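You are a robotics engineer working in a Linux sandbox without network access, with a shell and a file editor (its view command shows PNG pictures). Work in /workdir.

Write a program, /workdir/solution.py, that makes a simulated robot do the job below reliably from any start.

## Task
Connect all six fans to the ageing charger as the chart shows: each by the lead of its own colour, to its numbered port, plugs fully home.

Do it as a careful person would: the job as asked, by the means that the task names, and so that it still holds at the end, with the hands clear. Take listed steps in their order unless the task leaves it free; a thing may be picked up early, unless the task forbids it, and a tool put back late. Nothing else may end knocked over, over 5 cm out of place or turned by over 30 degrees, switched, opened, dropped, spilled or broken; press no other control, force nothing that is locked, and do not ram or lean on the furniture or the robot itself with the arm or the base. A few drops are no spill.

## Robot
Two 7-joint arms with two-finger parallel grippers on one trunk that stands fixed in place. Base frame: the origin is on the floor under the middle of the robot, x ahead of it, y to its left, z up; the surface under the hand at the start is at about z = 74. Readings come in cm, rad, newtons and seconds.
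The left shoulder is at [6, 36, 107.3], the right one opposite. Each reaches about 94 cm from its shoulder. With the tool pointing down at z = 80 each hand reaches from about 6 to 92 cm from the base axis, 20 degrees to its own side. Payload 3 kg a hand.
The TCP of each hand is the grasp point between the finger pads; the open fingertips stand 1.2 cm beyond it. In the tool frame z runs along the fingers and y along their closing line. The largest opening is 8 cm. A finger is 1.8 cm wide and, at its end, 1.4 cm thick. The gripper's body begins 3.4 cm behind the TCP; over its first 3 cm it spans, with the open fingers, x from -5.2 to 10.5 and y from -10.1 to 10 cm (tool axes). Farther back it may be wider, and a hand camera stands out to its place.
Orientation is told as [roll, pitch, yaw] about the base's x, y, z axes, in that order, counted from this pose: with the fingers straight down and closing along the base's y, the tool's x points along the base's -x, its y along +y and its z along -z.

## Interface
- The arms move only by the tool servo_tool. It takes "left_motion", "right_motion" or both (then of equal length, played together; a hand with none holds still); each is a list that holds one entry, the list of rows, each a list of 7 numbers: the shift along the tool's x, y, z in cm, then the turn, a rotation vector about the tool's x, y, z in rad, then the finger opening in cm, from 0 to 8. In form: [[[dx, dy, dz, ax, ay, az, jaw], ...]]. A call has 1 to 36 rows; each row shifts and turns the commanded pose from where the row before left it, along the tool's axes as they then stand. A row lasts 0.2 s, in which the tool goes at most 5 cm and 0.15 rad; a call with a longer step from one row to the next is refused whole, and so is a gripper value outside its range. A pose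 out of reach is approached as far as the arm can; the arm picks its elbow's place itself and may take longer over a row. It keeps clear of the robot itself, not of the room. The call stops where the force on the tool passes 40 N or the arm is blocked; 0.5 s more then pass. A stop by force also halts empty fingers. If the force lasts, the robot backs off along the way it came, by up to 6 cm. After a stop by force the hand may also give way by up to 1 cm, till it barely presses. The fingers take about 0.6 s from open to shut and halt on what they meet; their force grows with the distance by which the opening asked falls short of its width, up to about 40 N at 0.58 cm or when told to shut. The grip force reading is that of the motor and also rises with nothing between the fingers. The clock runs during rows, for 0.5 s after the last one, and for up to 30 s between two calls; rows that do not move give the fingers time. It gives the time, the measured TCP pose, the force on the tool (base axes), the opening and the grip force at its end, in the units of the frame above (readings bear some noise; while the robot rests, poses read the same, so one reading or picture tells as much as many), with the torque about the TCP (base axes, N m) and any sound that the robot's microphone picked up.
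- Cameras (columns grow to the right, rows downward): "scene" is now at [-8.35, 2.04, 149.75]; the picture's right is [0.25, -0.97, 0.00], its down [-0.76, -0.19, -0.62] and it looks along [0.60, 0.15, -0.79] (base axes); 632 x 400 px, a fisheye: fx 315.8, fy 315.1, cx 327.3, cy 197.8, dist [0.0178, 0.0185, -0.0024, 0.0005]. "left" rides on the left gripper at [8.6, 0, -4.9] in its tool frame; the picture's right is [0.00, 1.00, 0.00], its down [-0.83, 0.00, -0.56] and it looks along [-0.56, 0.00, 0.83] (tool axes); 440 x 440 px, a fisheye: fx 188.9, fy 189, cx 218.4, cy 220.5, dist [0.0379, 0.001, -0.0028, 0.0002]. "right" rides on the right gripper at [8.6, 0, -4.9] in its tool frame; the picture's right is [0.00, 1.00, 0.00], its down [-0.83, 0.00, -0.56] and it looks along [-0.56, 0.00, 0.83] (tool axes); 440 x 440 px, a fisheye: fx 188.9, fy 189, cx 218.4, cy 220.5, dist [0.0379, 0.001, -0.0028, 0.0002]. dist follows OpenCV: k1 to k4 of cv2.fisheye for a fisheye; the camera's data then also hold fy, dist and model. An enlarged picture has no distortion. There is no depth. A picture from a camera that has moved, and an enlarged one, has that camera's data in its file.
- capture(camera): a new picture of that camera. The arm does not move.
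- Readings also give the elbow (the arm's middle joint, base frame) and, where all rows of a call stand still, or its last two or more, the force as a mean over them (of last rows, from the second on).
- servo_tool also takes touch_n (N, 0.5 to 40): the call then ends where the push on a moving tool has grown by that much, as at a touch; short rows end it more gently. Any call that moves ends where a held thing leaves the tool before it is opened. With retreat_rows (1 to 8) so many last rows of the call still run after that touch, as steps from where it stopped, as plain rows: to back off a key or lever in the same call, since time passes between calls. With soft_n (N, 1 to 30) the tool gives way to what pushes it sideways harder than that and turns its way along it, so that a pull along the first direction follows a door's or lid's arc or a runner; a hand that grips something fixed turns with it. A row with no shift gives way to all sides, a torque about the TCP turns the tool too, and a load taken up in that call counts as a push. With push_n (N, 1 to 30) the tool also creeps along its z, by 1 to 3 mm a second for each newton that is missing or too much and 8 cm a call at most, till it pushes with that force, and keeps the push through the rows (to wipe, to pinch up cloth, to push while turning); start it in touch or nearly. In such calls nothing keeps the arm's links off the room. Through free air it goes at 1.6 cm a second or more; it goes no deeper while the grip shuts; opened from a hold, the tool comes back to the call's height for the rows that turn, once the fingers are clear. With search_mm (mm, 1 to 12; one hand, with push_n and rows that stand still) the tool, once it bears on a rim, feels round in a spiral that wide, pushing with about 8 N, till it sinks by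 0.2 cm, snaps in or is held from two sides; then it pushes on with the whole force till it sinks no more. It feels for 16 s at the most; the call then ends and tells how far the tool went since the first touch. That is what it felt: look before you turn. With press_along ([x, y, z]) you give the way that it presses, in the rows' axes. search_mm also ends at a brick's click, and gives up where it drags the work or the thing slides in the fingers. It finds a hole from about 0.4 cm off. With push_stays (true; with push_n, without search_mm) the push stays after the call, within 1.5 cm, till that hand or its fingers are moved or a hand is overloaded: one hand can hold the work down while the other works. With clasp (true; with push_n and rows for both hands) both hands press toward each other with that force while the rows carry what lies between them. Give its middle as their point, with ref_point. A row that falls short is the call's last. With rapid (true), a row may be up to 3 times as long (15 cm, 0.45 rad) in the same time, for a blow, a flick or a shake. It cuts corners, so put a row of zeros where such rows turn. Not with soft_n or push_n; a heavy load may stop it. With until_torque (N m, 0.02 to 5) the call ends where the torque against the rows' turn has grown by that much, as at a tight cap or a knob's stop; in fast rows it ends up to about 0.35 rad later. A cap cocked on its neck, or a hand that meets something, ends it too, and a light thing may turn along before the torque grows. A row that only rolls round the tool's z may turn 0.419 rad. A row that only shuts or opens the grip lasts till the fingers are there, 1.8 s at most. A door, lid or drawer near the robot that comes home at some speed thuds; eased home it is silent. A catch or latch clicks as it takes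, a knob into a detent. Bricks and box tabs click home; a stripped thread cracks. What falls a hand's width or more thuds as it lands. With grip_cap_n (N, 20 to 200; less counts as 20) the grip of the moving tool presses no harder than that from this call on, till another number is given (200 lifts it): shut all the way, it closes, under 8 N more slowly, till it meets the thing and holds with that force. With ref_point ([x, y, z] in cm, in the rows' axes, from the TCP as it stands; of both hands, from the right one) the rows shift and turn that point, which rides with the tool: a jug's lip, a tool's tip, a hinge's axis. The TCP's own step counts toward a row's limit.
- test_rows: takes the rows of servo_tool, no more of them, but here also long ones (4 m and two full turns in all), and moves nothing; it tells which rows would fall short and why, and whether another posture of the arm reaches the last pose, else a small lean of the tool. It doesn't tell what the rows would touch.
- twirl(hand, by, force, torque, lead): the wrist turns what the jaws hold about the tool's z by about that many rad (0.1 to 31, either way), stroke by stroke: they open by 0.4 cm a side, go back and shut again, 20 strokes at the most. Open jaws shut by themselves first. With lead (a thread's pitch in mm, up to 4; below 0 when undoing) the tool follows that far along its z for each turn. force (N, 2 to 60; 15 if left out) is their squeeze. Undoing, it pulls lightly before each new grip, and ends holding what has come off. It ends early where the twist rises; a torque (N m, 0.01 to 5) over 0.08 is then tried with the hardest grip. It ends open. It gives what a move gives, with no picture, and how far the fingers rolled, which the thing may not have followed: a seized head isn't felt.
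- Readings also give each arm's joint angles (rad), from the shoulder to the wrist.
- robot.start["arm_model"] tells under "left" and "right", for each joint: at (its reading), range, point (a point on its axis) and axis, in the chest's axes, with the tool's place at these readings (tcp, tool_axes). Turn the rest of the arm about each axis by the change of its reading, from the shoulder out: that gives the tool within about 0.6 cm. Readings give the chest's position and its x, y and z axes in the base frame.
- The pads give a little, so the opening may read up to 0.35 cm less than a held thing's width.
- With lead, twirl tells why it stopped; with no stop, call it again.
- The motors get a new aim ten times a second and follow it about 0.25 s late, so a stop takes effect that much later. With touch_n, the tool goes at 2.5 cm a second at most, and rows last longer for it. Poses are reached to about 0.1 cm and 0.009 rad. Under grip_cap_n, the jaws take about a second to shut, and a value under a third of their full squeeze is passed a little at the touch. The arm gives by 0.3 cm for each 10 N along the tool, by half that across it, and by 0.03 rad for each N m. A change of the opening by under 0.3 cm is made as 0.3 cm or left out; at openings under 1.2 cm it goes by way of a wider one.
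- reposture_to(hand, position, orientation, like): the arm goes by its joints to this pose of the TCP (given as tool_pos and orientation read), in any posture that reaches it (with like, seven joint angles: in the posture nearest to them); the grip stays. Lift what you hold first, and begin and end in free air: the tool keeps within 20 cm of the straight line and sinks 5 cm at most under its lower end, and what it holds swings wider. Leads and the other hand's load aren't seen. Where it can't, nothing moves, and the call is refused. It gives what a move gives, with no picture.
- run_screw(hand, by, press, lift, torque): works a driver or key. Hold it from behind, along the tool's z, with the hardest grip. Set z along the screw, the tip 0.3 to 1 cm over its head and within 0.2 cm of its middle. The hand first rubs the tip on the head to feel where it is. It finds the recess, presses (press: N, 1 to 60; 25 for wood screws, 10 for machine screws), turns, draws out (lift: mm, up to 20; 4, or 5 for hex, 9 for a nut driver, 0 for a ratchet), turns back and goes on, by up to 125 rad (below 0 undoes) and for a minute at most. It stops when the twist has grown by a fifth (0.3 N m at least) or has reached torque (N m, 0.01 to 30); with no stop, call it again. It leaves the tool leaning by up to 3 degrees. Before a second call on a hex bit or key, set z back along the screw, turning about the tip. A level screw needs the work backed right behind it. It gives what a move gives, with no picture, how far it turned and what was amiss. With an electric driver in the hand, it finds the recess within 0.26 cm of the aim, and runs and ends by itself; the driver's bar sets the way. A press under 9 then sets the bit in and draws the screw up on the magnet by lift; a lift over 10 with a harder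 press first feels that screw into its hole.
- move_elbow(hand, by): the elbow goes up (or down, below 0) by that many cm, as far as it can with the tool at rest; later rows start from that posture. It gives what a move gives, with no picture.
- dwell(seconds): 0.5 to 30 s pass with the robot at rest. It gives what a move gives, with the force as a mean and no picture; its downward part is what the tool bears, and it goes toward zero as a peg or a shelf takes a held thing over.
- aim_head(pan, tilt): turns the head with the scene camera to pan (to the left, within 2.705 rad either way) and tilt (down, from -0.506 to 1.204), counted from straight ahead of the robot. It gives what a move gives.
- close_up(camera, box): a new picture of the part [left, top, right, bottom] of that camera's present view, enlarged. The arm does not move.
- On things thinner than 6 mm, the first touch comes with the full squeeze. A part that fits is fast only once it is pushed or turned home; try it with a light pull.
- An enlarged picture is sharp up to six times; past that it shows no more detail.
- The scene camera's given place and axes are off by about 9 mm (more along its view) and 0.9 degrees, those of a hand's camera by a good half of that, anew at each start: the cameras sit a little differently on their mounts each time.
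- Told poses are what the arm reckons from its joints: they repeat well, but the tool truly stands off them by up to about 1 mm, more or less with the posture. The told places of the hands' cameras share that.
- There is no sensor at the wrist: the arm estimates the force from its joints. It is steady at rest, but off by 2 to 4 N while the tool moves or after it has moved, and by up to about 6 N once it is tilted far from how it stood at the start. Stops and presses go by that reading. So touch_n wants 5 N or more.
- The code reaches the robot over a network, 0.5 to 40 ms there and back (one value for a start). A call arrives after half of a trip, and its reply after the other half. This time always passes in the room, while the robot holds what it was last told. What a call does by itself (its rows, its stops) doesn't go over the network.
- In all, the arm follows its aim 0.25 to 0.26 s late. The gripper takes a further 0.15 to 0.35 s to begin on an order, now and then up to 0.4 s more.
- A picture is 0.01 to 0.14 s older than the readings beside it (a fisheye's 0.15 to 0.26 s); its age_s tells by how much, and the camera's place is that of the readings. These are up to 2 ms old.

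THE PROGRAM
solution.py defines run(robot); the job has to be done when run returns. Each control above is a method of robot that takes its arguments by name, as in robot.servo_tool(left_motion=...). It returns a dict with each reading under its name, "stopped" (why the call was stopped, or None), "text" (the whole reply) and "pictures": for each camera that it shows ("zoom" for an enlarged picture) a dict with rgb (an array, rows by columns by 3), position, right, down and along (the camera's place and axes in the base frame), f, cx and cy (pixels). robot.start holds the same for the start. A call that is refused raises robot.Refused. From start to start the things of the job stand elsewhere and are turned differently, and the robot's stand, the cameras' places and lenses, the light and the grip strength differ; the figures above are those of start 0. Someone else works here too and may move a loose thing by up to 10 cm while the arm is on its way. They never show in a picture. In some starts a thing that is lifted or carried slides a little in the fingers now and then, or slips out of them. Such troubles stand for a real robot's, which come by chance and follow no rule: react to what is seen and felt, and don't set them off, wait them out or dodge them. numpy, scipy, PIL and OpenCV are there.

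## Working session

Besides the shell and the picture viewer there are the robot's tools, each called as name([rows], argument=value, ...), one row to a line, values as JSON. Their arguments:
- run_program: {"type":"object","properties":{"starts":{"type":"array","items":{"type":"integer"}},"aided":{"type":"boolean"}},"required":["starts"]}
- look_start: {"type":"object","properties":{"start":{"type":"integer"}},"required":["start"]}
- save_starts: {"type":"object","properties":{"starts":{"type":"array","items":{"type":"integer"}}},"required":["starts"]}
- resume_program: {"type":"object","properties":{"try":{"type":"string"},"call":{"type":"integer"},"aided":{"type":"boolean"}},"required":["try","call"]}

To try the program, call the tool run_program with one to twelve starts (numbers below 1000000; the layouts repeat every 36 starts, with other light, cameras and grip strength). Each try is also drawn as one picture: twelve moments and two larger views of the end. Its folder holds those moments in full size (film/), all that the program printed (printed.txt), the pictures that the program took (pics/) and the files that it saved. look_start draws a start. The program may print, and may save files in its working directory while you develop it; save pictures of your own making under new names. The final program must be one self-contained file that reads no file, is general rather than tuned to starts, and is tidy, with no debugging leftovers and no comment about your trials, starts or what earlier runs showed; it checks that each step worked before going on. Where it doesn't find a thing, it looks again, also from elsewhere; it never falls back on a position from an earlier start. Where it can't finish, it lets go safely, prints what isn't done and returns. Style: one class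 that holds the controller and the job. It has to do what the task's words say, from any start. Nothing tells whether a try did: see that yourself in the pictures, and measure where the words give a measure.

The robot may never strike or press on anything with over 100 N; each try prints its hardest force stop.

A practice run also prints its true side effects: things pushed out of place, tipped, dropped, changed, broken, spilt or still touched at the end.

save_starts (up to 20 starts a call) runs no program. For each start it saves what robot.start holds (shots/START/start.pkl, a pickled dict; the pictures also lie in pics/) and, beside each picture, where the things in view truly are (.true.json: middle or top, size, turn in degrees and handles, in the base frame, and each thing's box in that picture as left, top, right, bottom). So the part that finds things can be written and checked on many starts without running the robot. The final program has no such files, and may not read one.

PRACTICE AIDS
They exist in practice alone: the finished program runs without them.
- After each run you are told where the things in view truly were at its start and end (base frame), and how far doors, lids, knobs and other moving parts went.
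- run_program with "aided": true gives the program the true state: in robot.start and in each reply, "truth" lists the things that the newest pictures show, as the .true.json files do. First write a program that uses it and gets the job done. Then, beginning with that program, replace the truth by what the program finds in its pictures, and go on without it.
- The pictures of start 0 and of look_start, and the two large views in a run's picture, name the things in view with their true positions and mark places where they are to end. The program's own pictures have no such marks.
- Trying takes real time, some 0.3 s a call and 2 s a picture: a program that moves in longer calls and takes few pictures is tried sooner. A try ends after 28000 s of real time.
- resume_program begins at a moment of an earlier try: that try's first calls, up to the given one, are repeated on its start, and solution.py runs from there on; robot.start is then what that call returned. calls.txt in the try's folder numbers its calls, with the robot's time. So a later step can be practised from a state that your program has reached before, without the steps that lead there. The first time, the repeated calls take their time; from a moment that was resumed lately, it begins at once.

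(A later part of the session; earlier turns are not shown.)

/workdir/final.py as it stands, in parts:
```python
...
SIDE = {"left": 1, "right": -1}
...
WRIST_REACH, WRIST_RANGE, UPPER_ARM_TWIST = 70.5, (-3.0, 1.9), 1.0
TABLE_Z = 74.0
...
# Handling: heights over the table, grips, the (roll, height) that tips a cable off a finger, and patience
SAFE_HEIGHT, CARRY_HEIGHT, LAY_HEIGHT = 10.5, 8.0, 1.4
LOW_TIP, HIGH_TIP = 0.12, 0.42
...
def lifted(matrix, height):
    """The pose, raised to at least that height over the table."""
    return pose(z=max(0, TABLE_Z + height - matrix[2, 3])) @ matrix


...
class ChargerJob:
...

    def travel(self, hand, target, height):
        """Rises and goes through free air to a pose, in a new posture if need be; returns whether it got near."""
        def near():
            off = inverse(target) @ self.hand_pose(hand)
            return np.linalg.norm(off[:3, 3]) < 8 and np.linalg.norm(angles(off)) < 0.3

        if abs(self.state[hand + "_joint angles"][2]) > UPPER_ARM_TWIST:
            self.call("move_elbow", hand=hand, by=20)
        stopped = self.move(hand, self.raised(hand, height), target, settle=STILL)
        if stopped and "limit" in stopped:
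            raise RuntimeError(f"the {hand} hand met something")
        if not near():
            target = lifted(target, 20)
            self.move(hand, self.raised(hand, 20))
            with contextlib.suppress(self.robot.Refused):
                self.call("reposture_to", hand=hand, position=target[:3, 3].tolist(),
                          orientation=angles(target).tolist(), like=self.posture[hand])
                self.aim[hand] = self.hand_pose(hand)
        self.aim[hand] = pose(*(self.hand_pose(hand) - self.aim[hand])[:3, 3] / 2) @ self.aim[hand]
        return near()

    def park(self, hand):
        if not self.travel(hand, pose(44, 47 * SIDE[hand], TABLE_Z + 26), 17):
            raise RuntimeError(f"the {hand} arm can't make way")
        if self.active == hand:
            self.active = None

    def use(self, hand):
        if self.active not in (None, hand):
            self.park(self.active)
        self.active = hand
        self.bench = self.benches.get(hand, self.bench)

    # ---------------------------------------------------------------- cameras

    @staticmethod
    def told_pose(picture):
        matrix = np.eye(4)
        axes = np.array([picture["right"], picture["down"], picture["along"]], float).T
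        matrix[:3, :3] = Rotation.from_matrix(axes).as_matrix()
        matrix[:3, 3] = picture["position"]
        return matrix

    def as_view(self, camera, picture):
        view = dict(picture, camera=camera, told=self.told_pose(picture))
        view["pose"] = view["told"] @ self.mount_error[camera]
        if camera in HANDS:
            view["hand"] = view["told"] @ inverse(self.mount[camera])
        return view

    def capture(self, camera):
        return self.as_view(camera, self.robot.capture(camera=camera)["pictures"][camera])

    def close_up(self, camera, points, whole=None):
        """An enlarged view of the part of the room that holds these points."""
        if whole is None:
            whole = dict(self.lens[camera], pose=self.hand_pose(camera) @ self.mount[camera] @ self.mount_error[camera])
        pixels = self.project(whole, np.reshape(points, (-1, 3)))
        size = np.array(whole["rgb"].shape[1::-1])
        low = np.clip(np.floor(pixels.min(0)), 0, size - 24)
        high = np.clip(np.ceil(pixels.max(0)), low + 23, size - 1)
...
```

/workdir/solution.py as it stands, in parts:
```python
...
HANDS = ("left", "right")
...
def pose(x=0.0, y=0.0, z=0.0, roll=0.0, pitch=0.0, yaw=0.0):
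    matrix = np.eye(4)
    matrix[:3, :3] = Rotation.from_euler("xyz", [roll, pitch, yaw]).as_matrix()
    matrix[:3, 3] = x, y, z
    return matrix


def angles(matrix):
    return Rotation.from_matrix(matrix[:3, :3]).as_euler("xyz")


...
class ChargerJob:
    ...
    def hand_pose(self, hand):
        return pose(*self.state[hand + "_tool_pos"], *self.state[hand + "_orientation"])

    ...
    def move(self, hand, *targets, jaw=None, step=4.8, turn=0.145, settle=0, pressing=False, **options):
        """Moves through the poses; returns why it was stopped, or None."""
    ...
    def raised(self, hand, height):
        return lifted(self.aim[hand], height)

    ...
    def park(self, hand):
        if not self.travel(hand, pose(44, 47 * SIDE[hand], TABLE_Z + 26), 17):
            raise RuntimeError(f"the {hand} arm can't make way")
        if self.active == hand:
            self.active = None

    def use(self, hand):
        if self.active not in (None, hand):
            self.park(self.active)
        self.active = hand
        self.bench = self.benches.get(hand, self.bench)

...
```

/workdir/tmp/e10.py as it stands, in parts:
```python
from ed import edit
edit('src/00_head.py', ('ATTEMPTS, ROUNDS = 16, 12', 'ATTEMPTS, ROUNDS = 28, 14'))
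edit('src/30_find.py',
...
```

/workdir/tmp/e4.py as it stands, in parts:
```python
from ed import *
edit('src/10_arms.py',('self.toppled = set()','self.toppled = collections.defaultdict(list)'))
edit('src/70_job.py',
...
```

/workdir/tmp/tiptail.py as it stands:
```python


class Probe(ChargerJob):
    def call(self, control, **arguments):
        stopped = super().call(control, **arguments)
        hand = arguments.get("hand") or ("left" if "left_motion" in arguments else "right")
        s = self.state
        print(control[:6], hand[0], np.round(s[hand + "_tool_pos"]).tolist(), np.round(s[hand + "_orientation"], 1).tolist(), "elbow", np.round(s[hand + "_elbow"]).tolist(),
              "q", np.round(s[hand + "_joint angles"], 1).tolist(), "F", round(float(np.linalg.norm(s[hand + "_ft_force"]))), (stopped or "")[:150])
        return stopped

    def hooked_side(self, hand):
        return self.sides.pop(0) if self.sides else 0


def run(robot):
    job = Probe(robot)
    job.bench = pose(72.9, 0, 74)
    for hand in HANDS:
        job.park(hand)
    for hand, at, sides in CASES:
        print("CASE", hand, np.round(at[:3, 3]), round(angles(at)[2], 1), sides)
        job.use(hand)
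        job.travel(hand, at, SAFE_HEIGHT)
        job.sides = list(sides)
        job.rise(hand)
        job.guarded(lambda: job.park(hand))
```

View /workdir/tmp/m.png

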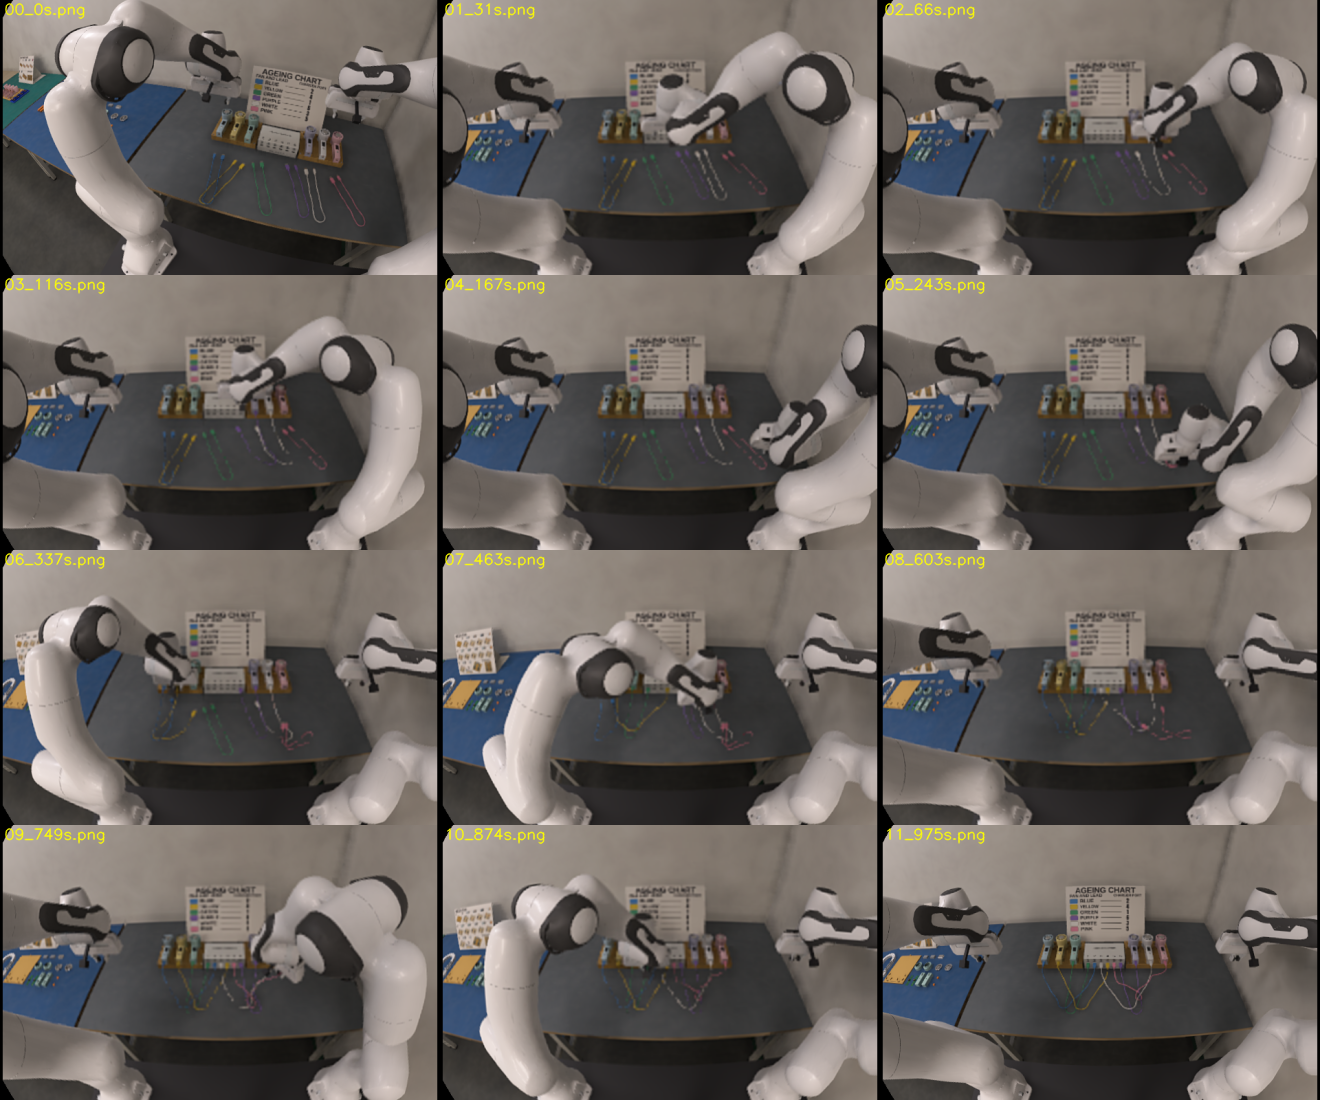

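```bash
cd /workdir; (cat tmp/final_v18.py; sed 's/^def run(robot):/def run_cases(robot):/' tmp/tiptail.py; cat <<'E'


def run(robot):
    job = Probe(robot)
    job.bench = pose(63, 2, 74)
    for hand in HANDS:
        job.park(hand)
    job.use("right")
    def back(target):
        try:
            job.call("reposture_to", hand="right", position=target[:3, 3].tolist(), orientation=angles(target).tolist(), like=job.posture["right"])
        except robot.Refused as e:
            print("refused", e)
        job.aim["right"] = job.hand_pose("right")
    for final in (pose(44, -47, 100), pose(56, -30, 102)):
        print("TWIST")
        for at in (pose(44.5, -30, 84, pitch=-0.1), pose(36, -42.3, 84.5, pitch=-0.1), pose(36, -41, 95, pitch=-0.1), pose(38.3, -31, 84.5, yaw=3.1), pose(38.3, -31, 79, yaw=3.1), pose(38.3, -31, 84.5, yaw=3.1), pose(44.6, -31.9, 84.5, pitch=-0.1), pose(51, -32, 84.5, pitch=-0.1)):
            job.move("right", at, settle=2)
        job.call("move_elbow", hand="right", by=20)
        print("RECOVER")
        job.move("right", job.raised("right", 20))
        back(final)
        job.move("right", pose(60, -5, 88), settle=2)
        job.move("right", pose(44, -47, 100), settle=2)
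    raise SystemError("probe only")
E
) > solution.py
```

```text
(no output)
```

run_program(starts=[4000], aided=true)

```text
start 4000: the program crashed; ended at 66 s after 29 calls; force stops 0; side effects: none; picture: runs/092_start4000/film.png
truly, at the start (base frame, cm): blue charge lead middle [39.4, 25.2, 74.3]; blue wide plug middle [53.1, 25.4, 74.4], turned -82.0 degrees; blue narrow plug middle [52.9, 29.4, 74.4], turned -81.0 degrees; yellow charge lead middle [38.6, 22.2, 74.2]; yellow wide plug middle [51.0, 15.6, 74.4], turned -108.0 degrees; yellow narrow plug middle [52.1, 19.5, 74.4], turned -108.0 degrees; green charge lead middle [40.8, 4.0, 74.2]; green wide plug middle [54.3, 7.2, 74.4], turned -69.0 degrees; green narrow plug middle [52.9, 10.9, 74.4], turned -69.0 degrees; purple charge lead middle [43.8, -11.2, 74.2]; purple wide plug middle [56.2, -4.3, 74.4], turned -66.0 degrees; purple narrow plug middle [57.1, -8.3, 74.4], turned -68.0 degrees; white charge lead middle [43.2, -18.4, 74.2]; white wide plug middle [56.0, -13.2, 74.4], turned -76.0 degrees; white narrow plug middle [57.2, -17.1, 74.4], turned -79.0 degrees; pink charge lead middle [43.6, -34.7, 74.2]
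truly, at the end (base frame, cm): blue charge lead middle [39.4, 25.2, 74.3]; blue wide plug middle [53.1, 25.4, 74.4], turned -82.0 degrees; blue narrow plug middle [52.9, 29.4, 74.4], turned -81.0 degrees; yellow charge lead middle [38.6, 22.2, 74.2]; yellow wide plug middle [51.0, 15.6, 74.4], turned -108.0 degrees; yellow narrow plug middle [52.1, 19.5, 74.4], turned -108.0 degrees; green charge lead middle [40.8, 4.0, 74.2]; green wide plug middle [54.3, 7.2, 74.4], turned -69.0 degrees; green narrow plug middle [52.9, 10.9, 74.4], turned -69.0 degrees; purple charge lead middle [43.8, -11.2, 74.2]; purple wide plug middle [56.2, -4.3, 74.4], turned -66.0 degrees; purple narrow plug middle [57.1, -8.3, 74.4], turned -68.0 degrees; white charge lead middle [43.2, -18.4, 74.2]; white wide plug middle [56.0, -13.2, 74.4], turned -76.0 degrees; white narrow plug middle [57.2, -17.1, 74.4], turned -79.0 degrees; pink charge lead middle [43.6, -34.7, 74.2]
.0] [0.0, -0.1, -0.0] elbow [19.0, -32.0, 137.0] q [0.6, 0.2, -0.5, 2.6, 0.2, 0.3, -0.1] F 2 
RECOVER
servo_ r [51.0, -32.0, 94.0] [0.0, -0.1, -0.0] elbow [11.0, -38.0, 139.0] q [0.6, -0.1, -0.6, 2.6, -0.1, 0.6, 0.2] F 3 
repost r [44.0, -47.0, 100.0] [0.0, -0.0, 0.0] elbow [3.0, -34.0, 140.0] q [-0.4, -0.4, 0.1, 2.7, 0.0, 0.9, -0.3] F 3 
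servo_ r [60.0, -5.0, 88.0] [-0.0, 0.0, -0.0] elbow [27.0, -30.0, 131.0] q [0.2, 0.5, 0.4, 1.9, -0.3, 0.8, 0.7] F 2 
servo_ r [44.0, -47.0, 100.0] [-0.0, 0.0, -0.0] elbow [3.0, -34.0, 140.0] q [-0.4, -0.4, 0.1, 2.7, 0.0, 0.8, -0.3] F 4 
TWIST
servo_ r [44.0, -30.0, 84.0] [-0.0, -0.1, -0.0] elbow [16.0, -35.0, 138.0] q [-0.2, 0.1, 0.3, 2.8, -0.2, 0.2, 0.3] F 2 
servo_ r [36.0, -42.0, 85.0] [-0.0, -0.1, -0.0] elbow [10.0, -32.0, 140.0] q [-0.8, -0.2, 0.8, 3.0, 0.7, 0.2, -0.7] F 1 
servo_ r [36.0, -41.0, 95.0] [-0.0, -0.1, -0.0] elbow [-4.0, -20.0, 134.0] q [-0.7, -0.8, 0.7, 3.0, 0.7, 0.8, -0.6] F 1 
servo_ r [38.0, -31.0, 84.0] [0.0, -0.0, 3.1] elbow [11.0, -34.0, 140.0] q [-0.2, -0.1, 0.4, 3.0, 0.1, 0.3, -3.0] F 1 
servo_ r [38.0, -31.0, 79.0] [0.0, -0.0, 3.1] elbow [19.0, -36.0, 137.0] q [-0.2, 0.2, 0.2, 2.9, -0.4, 0.1, -2.6] F 2 
servo_ r [38.0, -31.0, 84.0] [0.0, -0.0, 3.1] elbow [11.0, -33.0, 140.0] q [-0.3, -0.1, 0.5, 2.9, 0.2, 0.3, -3.0] F 3 
servo_ r [45.0, -32.0, 84.0] [-0.0, -0.1, -0.0] elbow [15.0, -37.0, 139.0] q [-0.9, 0.1, 0.9, 2.8, -0.3, 0.2, 0.3] F 2 
servo_ r [51.0, -32.0, 84.0] [-0.0, -0.1, -0.0] elbow [20.0, -41.0, 137.0] q [-0.7, 0.2, 0.7, 2.6, -0.5, 0.3, 0.5] F 0 
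move_e r [51.0, -32.0, 84.0] [-0.0, -0.1, -0.0] elbow [19.0, -37.0, 137.0] q [-0.2, 0.2, 0.3, 2.6, -0.2, 0.3, 0.3] F 1 
RECOVER
servo_ r [51.0, -32.0, 94.0] [-0.0, -0.1, -0.0] elbow [11.0, -34.0, 140.0] q [-0.3, -0.1, 0.4, 2.6, 0.0, 0.5, 0.1] F 1 
repost r [56.0, -30.0, 102.0] [0.0, -0.0, 0.0] elbow [12.0, -35.0, 139.0] q [0.1, -0.1, 0.0, 2.3, 0.0, 0.9, 0.1] F 1 
servo_ r [60.0, -5.0, 88.0] [-0.0, 0.0, -0.0] elbow [26.0, -27.0, 132.0] q [0.4, 0.5, 0.2, 1.9, -0.1, 0.7, 0.6] F 1 
servo_ r [44.0, -47.0, 100.0] [-0.0, 0.0, -0.0] elbow [2.0, -37.0, 140.0] q [-0.1, -0.4, -0.2, 2.7, -0.1, 0.9, -0.2] F 1 
Traceback (most recent call last):
  File "solution.py", line 1569, in run
    raise SystemError("probe only")
SystemError: probe only
```

```bash
cd /workdir; cp solution.py tmp/probe_twist.py; cp tmp/final_v18.py solution.py; cut -c1-230 $(ls -d runs/*_start4000 | tail -1)/printed.txt
```

```text
servo_ l [44.0, 47.0, 100.0] [0.0, 0.0, -0.0] elbow [2.0, 37.0, 140.0] q [-0.1, -0.4, -0.2, 2.7, -0.1, 0.9, -0.2] F 2 
servo_ r [44.0, -47.0, 100.0] [0.0, 0.0, 0.0] elbow [2.0, -37.0, 140.0] q [-0.1, -0.4, -0.2, 2.7, -0.1, 0.9, -0.2] F 3 
TWIST
servo_ r [44.0, -30.0, 84.0] [0.0, -0.1, 0.0] elbow [16.0, -35.0, 138.0] q [0.1, 0.0, 0.0, 2.8, -0.1, 0.2, 0.2] F 2 
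servo_ r [36.0, -42.0, 85.0] [0.0, -0.1, 0.0] elbow [8.0, -43.0, 139.0] q [0.5, -0.2, -0.9, 3.0, -0.7, 0.2, 0.2] F 2 
servo_ r [36.0, -41.0, 95.0] [0.0, -0.1, 0.0] elbow [-8.0, -48.0, 134.0] q [0.4, -0.8, -0.7, 3.0, -0.7, 0.8, 0.3] F 3 
servo_ r [36.0, -41.0, 95.0] [0.0, -0.1, 1.0] elbow [-8.0, -53.0, 132.0] q [0.5, -0.9, -0.9, 3.0, -0.7, 0.9, -0.7] F 2 stopped in row 9 (right hand): the arm was blocked (forearm on something outside); the commanded pose is now th
move_e r [36.0, -41.0, 95.0] [0.0, -0.1, 1.0] elbow [-6.0, -41.0, 137.0] q [0.1, -0.6, -0.4, 3.0, -0.2, 0.7, -1.0] F 1 
servo_ r [38.0, -31.0, 79.0] [0.0, -0.0, 3.1] elbow [18.0, -30.0, 137.0] q [0.8, 0.2, -0.4, 2.9, 0.6, 0.1, -3.4] F 1 
servo_ r [38.0, -31.0, 85.0] [0.0, -0.0, 3.1] elbow [11.0, -39.0, 139.0] q [0.9, -0.1, -0.9, 2.9, -0.4, 0.3, -2.7] F 1 
servo_ r [45.0, -32.0, 84.0] [0.0, -0.1, -0.0] elbow [15.0, -34.0, 139.0] q [0.6, 0.0, -0.4, 2.8, 0.0, 0.2, 0.1] F 2 
servo_ r [51.0, -32.0, 84.0] [0.0, -0.1, -0.0] elbow [19.0, -32.0, 137.0] q [0.6, 0.2, -0.5, 2.6, 0.2, 0.3, -0.1] F 2 
move_e r [51.0, -32.0, 84.0] [0.0, -0.1, -0.0] elbow [19.0, -32.0, 137.0] q [0.6, 0.2, -0.5, 2.6, 0.2, 0.3, -0.1] F 2 
RECOVER
servo_ r [51.0, -32.0, 94.0] [0.0, -0.1, -0.0] elbow [11.0, -38.0, 139.0] q [0.6, -0.1, -0.6, 2.6, -0.1, 0.6, 0.2] F 3 
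repost r [44.0, -47.0, 100.0] [0.0, -0.0, 0.0] elbow [3.0, -34.0, 140.0] q [-0.4, -0.4, 0.1, 2.7, 0.0, 0.9, -0.3] F 3 
servo_ r [60.0, -5.0, 88.0] [-0.0, 0.0, -0.0] elbow [27.0, -30.0, 131.0] q [0.2, 0.5, 0.4, 1.9, -0.3, 0.8, 0.7] F 2 
servo_ r [44.0, -47.0, 100.0] [-0.0, 0.0, -0.0] elbow [3.0, -34.0, 140.0] q [-0.4, -0.4, 0.1, 2.7, 0.0, 0.8, -0.3] F 4 
TWIST
servo_ r [44.0, -30.0, 84.0] [-0.0, -0.1, -0.0] elbow [16.0, -35.0, 138.0] q [-0.2, 0.1, 0.3, 2.8, -0.2, 0.2, 0.3] F 2 
servo_ r [36.0, -42.0, 85.0] [-0.0, -0.1, -0.0] elbow [10.0, -32.0, 140.0] q [-0.8, -0.2, 0.8, 3.0, 0.7, 0.2, -0.7] F 1 
servo_ r [36.0, -41.0, 95.0] [-0.0, -0.1, -0.0] elbow [-4.0, -20.0, 134.0] q [-0.7, -0.8, 0.7, 3.0, 0.7, 0.8, -0.6] F 1 
servo_ r [38.0, -31.0, 84.0] [0.0, -0.0, 3.1] elbow [11.0, -34.0, 140.0] q [-0.2, -0.1, 0.4, 3.0, 0.1, 0.3, -3.0] F 1 
servo_ r [38.0, -31.0, 79.0] [0.0, -0.0, 3.1] elbow [19.0, -36.0, 137.0] q [-0.2, 0.2, 0.2, 2.9, -0.4, 0.1, -2.6] F 2 
servo_ r [38.0, -31.0, 84.0] [0.0, -0.0, 3.1] elbow [11.0, -33.0, 140.0] q [-0.3, -0.1, 0.5, 2.9, 0.2, 0.3, -3.0] F 3 
servo_ r [45.0, -32.0, 84.0] [-0.0, -0.1, -0.0] elbow [15.0, -37.0, 139.0] q [-0.9, 0.1, 0.9, 2.8, -0.3, 0.2, 0.3] F 2 
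servo_ r [51.0, -32.0, 84.0] [-0.0, -0.1, -0.0] elbow [20.0, -41.0, 137.0] q [-0.7, 0.2, 0.7, 2.6, -0.5, 0.3, 0.5] F 0 
move_e r [51.0, -32.0, 84.0] [-0.0, -0.1, -0.0] elbow [19.0, -37.0, 137.0] q [-0.2, 0.2, 0.3, 2.6, -0.2, 0.3, 0.3] F 1 
RECOVER
servo_ r [51.0, -32.0, 94.0] [-0.0, -0.1, -0.0] elbow [11.0, -34.0, 140.0] q [-0.3, -0.1, 0.4, 2.6, 0.0, 0.5, 0.1] F 1 
repost r [56.0, -30.0, 102.0] [0.0, -0.0, 0.0] elbow [12.0, -35.0, 139.0] q [0.1, -0.1, 0.0, 2.3, 0.0, 0.9, 0.1] F 1 
servo_ r [60.0, -5.0, 88.0] [-0.0, 0.0, -0.0] elbow [26.0, -27.0, 132.0] q [0.4, 0.5, 0.2, 1.9, -0.1, 0.7, 0.6] F 1 
servo_ r [44.0, -47.0, 100.0] [-0.0, 0.0, -0.0] elbow [2.0, -37.0, 140.0] q [-0.1, -0.4, -0.2, 2.7, -0.1, 0.9, -0.2] F 1 
Traceback (most recent call last):
  File "solution.py", line 1569, in run
    raise SystemError("probe only")
SystemError: probe only
```

```bash
cd /workdir; cat > solution.py <<'E'
import numpy as np
def run(robot):
    def show(tag, s):
        print(tag, np.round(s["right_tool_pos"]).tolist(), np.round(s["right_orientation"], 1).tolist(), "elbow", np.round(s["right_elbow"]).tolist(), "q", np.round(s["right_joint angles"], 1).tolist(), s["t"], (s.get("stopped") or "")[:120])
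        return s
    s = show("start", robot.start)
    like = [0.045, -0.096, 0.054, 2.204, 0.005, 1.035, 0.098]
    s = show("elbow", robot.move_elbow(hand="right", by=20))
    s = show("up", robot.servo_tool(right_motion=[[[0, 0, -3.2, 0, 0, 0, 8]] * 3]))
    for position in ([56, -30, 100], [44, -47, 100]):
        try:
            s = show("repost", robot.reposture_to(hand="right", position=position, orientation=[0, 0, 0], like=like))
        except robot.Refused as e:
            print("refused", e)
    raise SystemError("probe only")
E
```

```text
(no output)
```

resume_program(try="091_start4000", call=140, aided=true)

```text
start 4000: the program crashed; ended at 196 s after 4 calls; force stops 0; side effects: none; picture: runs/093_start4000/film.png
truly, at the start (base frame, cm): blue charge lead middle [39.4, 25.2, 74.3]; blue wide plug middle [53.1, 25.4, 74.4], turned -82.0 degrees; blue narrow plug middle [52.9, 29.4, 74.4], turned -81.0 degrees; yellow charge lead middle [38.6, 22.2, 74.2]; yellow wide plug middle [51.0, 15.6, 74.4], turned -108.0 degrees; yellow narrow plug middle [52.1, 19.5, 74.4], turned -108.0 degrees; green charge lead middle [40.8, 4.0, 74.2]; green wide plug middle [54.3, 7.2, 74.4], turned -69.0 degrees; green narrow plug middle [52.9, 10.9, 74.4], turned -69.0 degrees; purple charge lead middle [43.8, -11.2, 74.2]; purple wide plug middle [56.2, -4.3, 74.4], turned -66.0 degrees; purple narrow plug middle [57.1, -8.3, 74.4], turned -68.0 degrees; white charge lead middle [43.2, -18.4, 74.2]; white wide plug middle [56.0, -13.2, 74.4], turned -76.0 degrees; white narrow plug middle [57.2, -17.1, 74.4], turned -79.0 degrees; pink charge lead middle [43.6, -34.7, 74.2]
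truly, at the end (base frame, cm): blue charge lead middle [39.4, 25.2, 74.3]; blue wide plug middle [53.1, 25.4, 74.4], turned -82.0 degrees; blue narrow plug middle [52.9, 29.4, 74.4], turned -81.0 degrees; yellow charge lead middle [38.6, 22.2, 74.2]; yellow wide plug middle [51.0, 15.6, 74.4], turned -108.0 degrees; yellow narrow plug middle [52.1, 19.5, 74.4], turned -108.0 degrees; green charge lead middle [40.8, 4.0, 74.2]; green wide plug middle [54.3, 7.2, 74.4], turned -69.0 degrees; green narrow plug middle [52.9, 10.9, 74.4], turned -69.0 degrees; purple charge lead middle [48.7, -11.3, 75.9]; purple wide plug middle [61.8, -5.5, 78.0], turned -90.0 degrees; purple narrow plug middle [61.9, -12.5, 79.0], turned -90.0 degrees; white charge lead middle [46.3, -20.1, 75.3]; white wide plug middle [56.0, -13.2, 74.4], turned -77.0 degrees; white narrow plug middle [61.9, -19.5, 79.0], turned -90.0 degrees; pink charge lead middle [43.7, -30.9, 74.3]
start [45.0, -32.0, 85.0] [-0.0, -0.1, -0.0] elbow [14.0, -28.0, 138.0] q [-1.6, -0.2, 1.8, 2.8, 0.6, 0.3, -0.3] 189.2 
elbow [45.0, -32.0, 85.0] [-0.0, -0.1, -0.0] elbow [14.0, -30.0, 138.0] q [-1.6, -0.1, 1.9, 2.8, 0.4, 0.2, -0.2] 190.2 
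up [44.0, -32.0, 95.0] [0.0, -0.1, -0.0] elbow [2.0, -23.0, 137.0] q [-0.8, -0.5, 1.0, 2.8, 0.7, 0.7, -0.4] 191.8 
repost [56.0, -30.0, 100.0] [0.0, -0.0, 0.0] elbow [13.0, -35.0, 139.0] q [0.0, -0.0, 0.1, 2.3, 0.0, 0.9, 0.1] 194.0 
repost [44.0, -47.0, 100.0] [0.0, -0.0, 0.0] elbow [3.0, -34.0, 140.0] q [-0.4, -0.4, 0.1, 2.7, 0.0, 0.9, -0.3] 196.1 
Traceback (most recent call last):
  File "solution.py", line 15, in run
    raise SystemError("probe only")
SystemError: probe only
```

```bash
cd /workdir; cp solution.py tmp/probe_resume.py; cp tmp/final_v18.py solution.py
```

```text
(no output)
```

```bash
cd /workdir; python3 - <<'E'
def sub(f,a,b):
    t=open(f).read(); assert t.count(a)==1,(f,a); open(f,'w').write(t.replace(a,b))
sub('src/10_arms.py','''    def travel(self, hand, target, height):
''','''    @staticmethod
    def parked(hand):
        return pose(44, 47 * SIDE[hand], TABLE_Z + 26)

    def twisted(self, hand):
        """Whether the upper arm is turned so far that the elbow would swing out to the side."""
        return abs(self.state[hand + "_joint angles"][2]) > UPPER_ARM_TWIST

    def reposture(self, hand, target):
        """Rises and goes by the joints to a pose high over the table, in a posture like the arm's first one."""
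        self.move(hand, self.raised(hand, REPOSTURE_HEIGHT))
        with contextlib.suppress(self.robot.Refused):
            self.call("reposture_to", hand=hand, position=target[:3, 3].tolist(),
                      orientation=angles(target).tolist(), like=self.posture[hand])
            self.aim[hand] = self.hand_pose(hand)

    def travel(self, hand, target, height):
''')
sub('src/10_arms.py','''        if abs(self.state[hand + "_joint angles"][2]) > UPPER_ARM_TWIST:
            self.call("move_elbow", hand=hand, by=20)
''','''        if self.twisted(hand):
            self.call("move_elbow", hand=hand, by=20)
        if self.twisted(hand):
            self.reposture(hand, self.parked(hand))
''')
t=open('src/10_arms.py').read()
a=t.index('            target = lifted(target, 20)\n'); b=t.index('        self.aim[hand] = pose(*(self.hand_pose(hand) - self.aim[hand])[:3, 3] / 2)')
t=t[:a]+'            target = lifted(target, REPOSTURE_HEIGHT)\n            self.reposture(hand, target)\n'+t[b:]
open('src/10_arms.py','w').write(t)
sub('src/10_arms.py','self.travel(hand, pose(44, 47 * SIDE[hand], TABLE_Z + 26), 17)','self.travel(hand, self.parked(hand), 17)')
sub('src/00_head.py','SAFE_HEIGHT, CARRY_HEIGHT, LAY_HEIGHT = 10.5, 8.0, 1.4','REPOSTURE_HEIGHT, SAFE_HEIGHT, CARRY_HEIGHT, LAY_HEIGHT = 20.0, 10.5, 8.0, 1.4')
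E
python3 mkfinal.py; cp final.py solution.py; cp final.py tmp/final_v19.py; cp -r src tmp/src_v19; diff tmp/final_v18.py solution.py; python3 -c "import solution; print('ok')"; ls -d runs/*_start{4296,4333,4370,4407,4444,4481,4518,4555,4592,4629,4666} 2>/dev/null
```

```text
const MORPH_CLOSE
const INTER_AREA
const INTER_LINEAR
const TCP
const TM_CCORR
1532 lines; longest 120 ; over 130: 0
56c56
< SAFE_HEIGHT, CARRY_HEIGHT, LAY_HEIGHT = 10.5, 8.0, 1.4
---
> REPOSTURE_HEIGHT, SAFE_HEIGHT, CARRY_HEIGHT, LAY_HEIGHT = 20.0, 10.5, 8.0, 1.4
220a221,236
>     @staticmethod
>     def parked(hand):
>         return pose(44, 47 * SIDE[hand], TABLE_Z + 26)
> 
>     def twisted(self, hand):
>         """Whether the upper arm is turned so far that the elbow would swing out to the side."""
>         return abs(self.state[hand + "_joint angles"][2]) > UPPER_ARM_TWIST
> 
>     def reposture(self, hand, target):
>         """Rises and goes by the joints to a pose high over the table, in a posture like the arm's first one."""
>         self.move(hand, self.raised(hand, REPOSTURE_HEIGHT))
>         with contextlib.suppress(self.robot.Refused):
>             self.call("reposture_to", hand=hand, position=target[:3, 3].tolist(),
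>                       orientation=angles(target).tolist(), like=self.posture[hand])
>             self.aim[hand] = self.hand_pose(hand)
> 
227c243
<         if abs(self.state[hand + "_joint angles"][2]) > UPPER_ARM_TWIST:
---
>         if self.twisted(hand):
228a245,246
>         if self.twisted(hand):
>             self.reposture(hand, self.parked(hand))
233,238c251,252
<             target = lifted(target, 20)
<             self.move(hand, self.raised(hand, 20))
<             with contextlib.suppress(self.robot.Refused):
<                 self.call("reposture_to", hand=hand, position=target[:3, 3].tolist(),
<                           orientation=angles(target).tolist(), like=self.posture[hand])
<                 self.aim[hand] = self.hand_pose(hand)
---
>             target = lifted(target, REPOSTURE_HEIGHT)
>             self.reposture(hand, target)
243c257
<         if not self.travel(hand, pose(44, 47 * SIDE[hand], TABLE_Z + 26), 17):
---
>         if not self.travel(hand, self.parked(hand), 17):
ok
```

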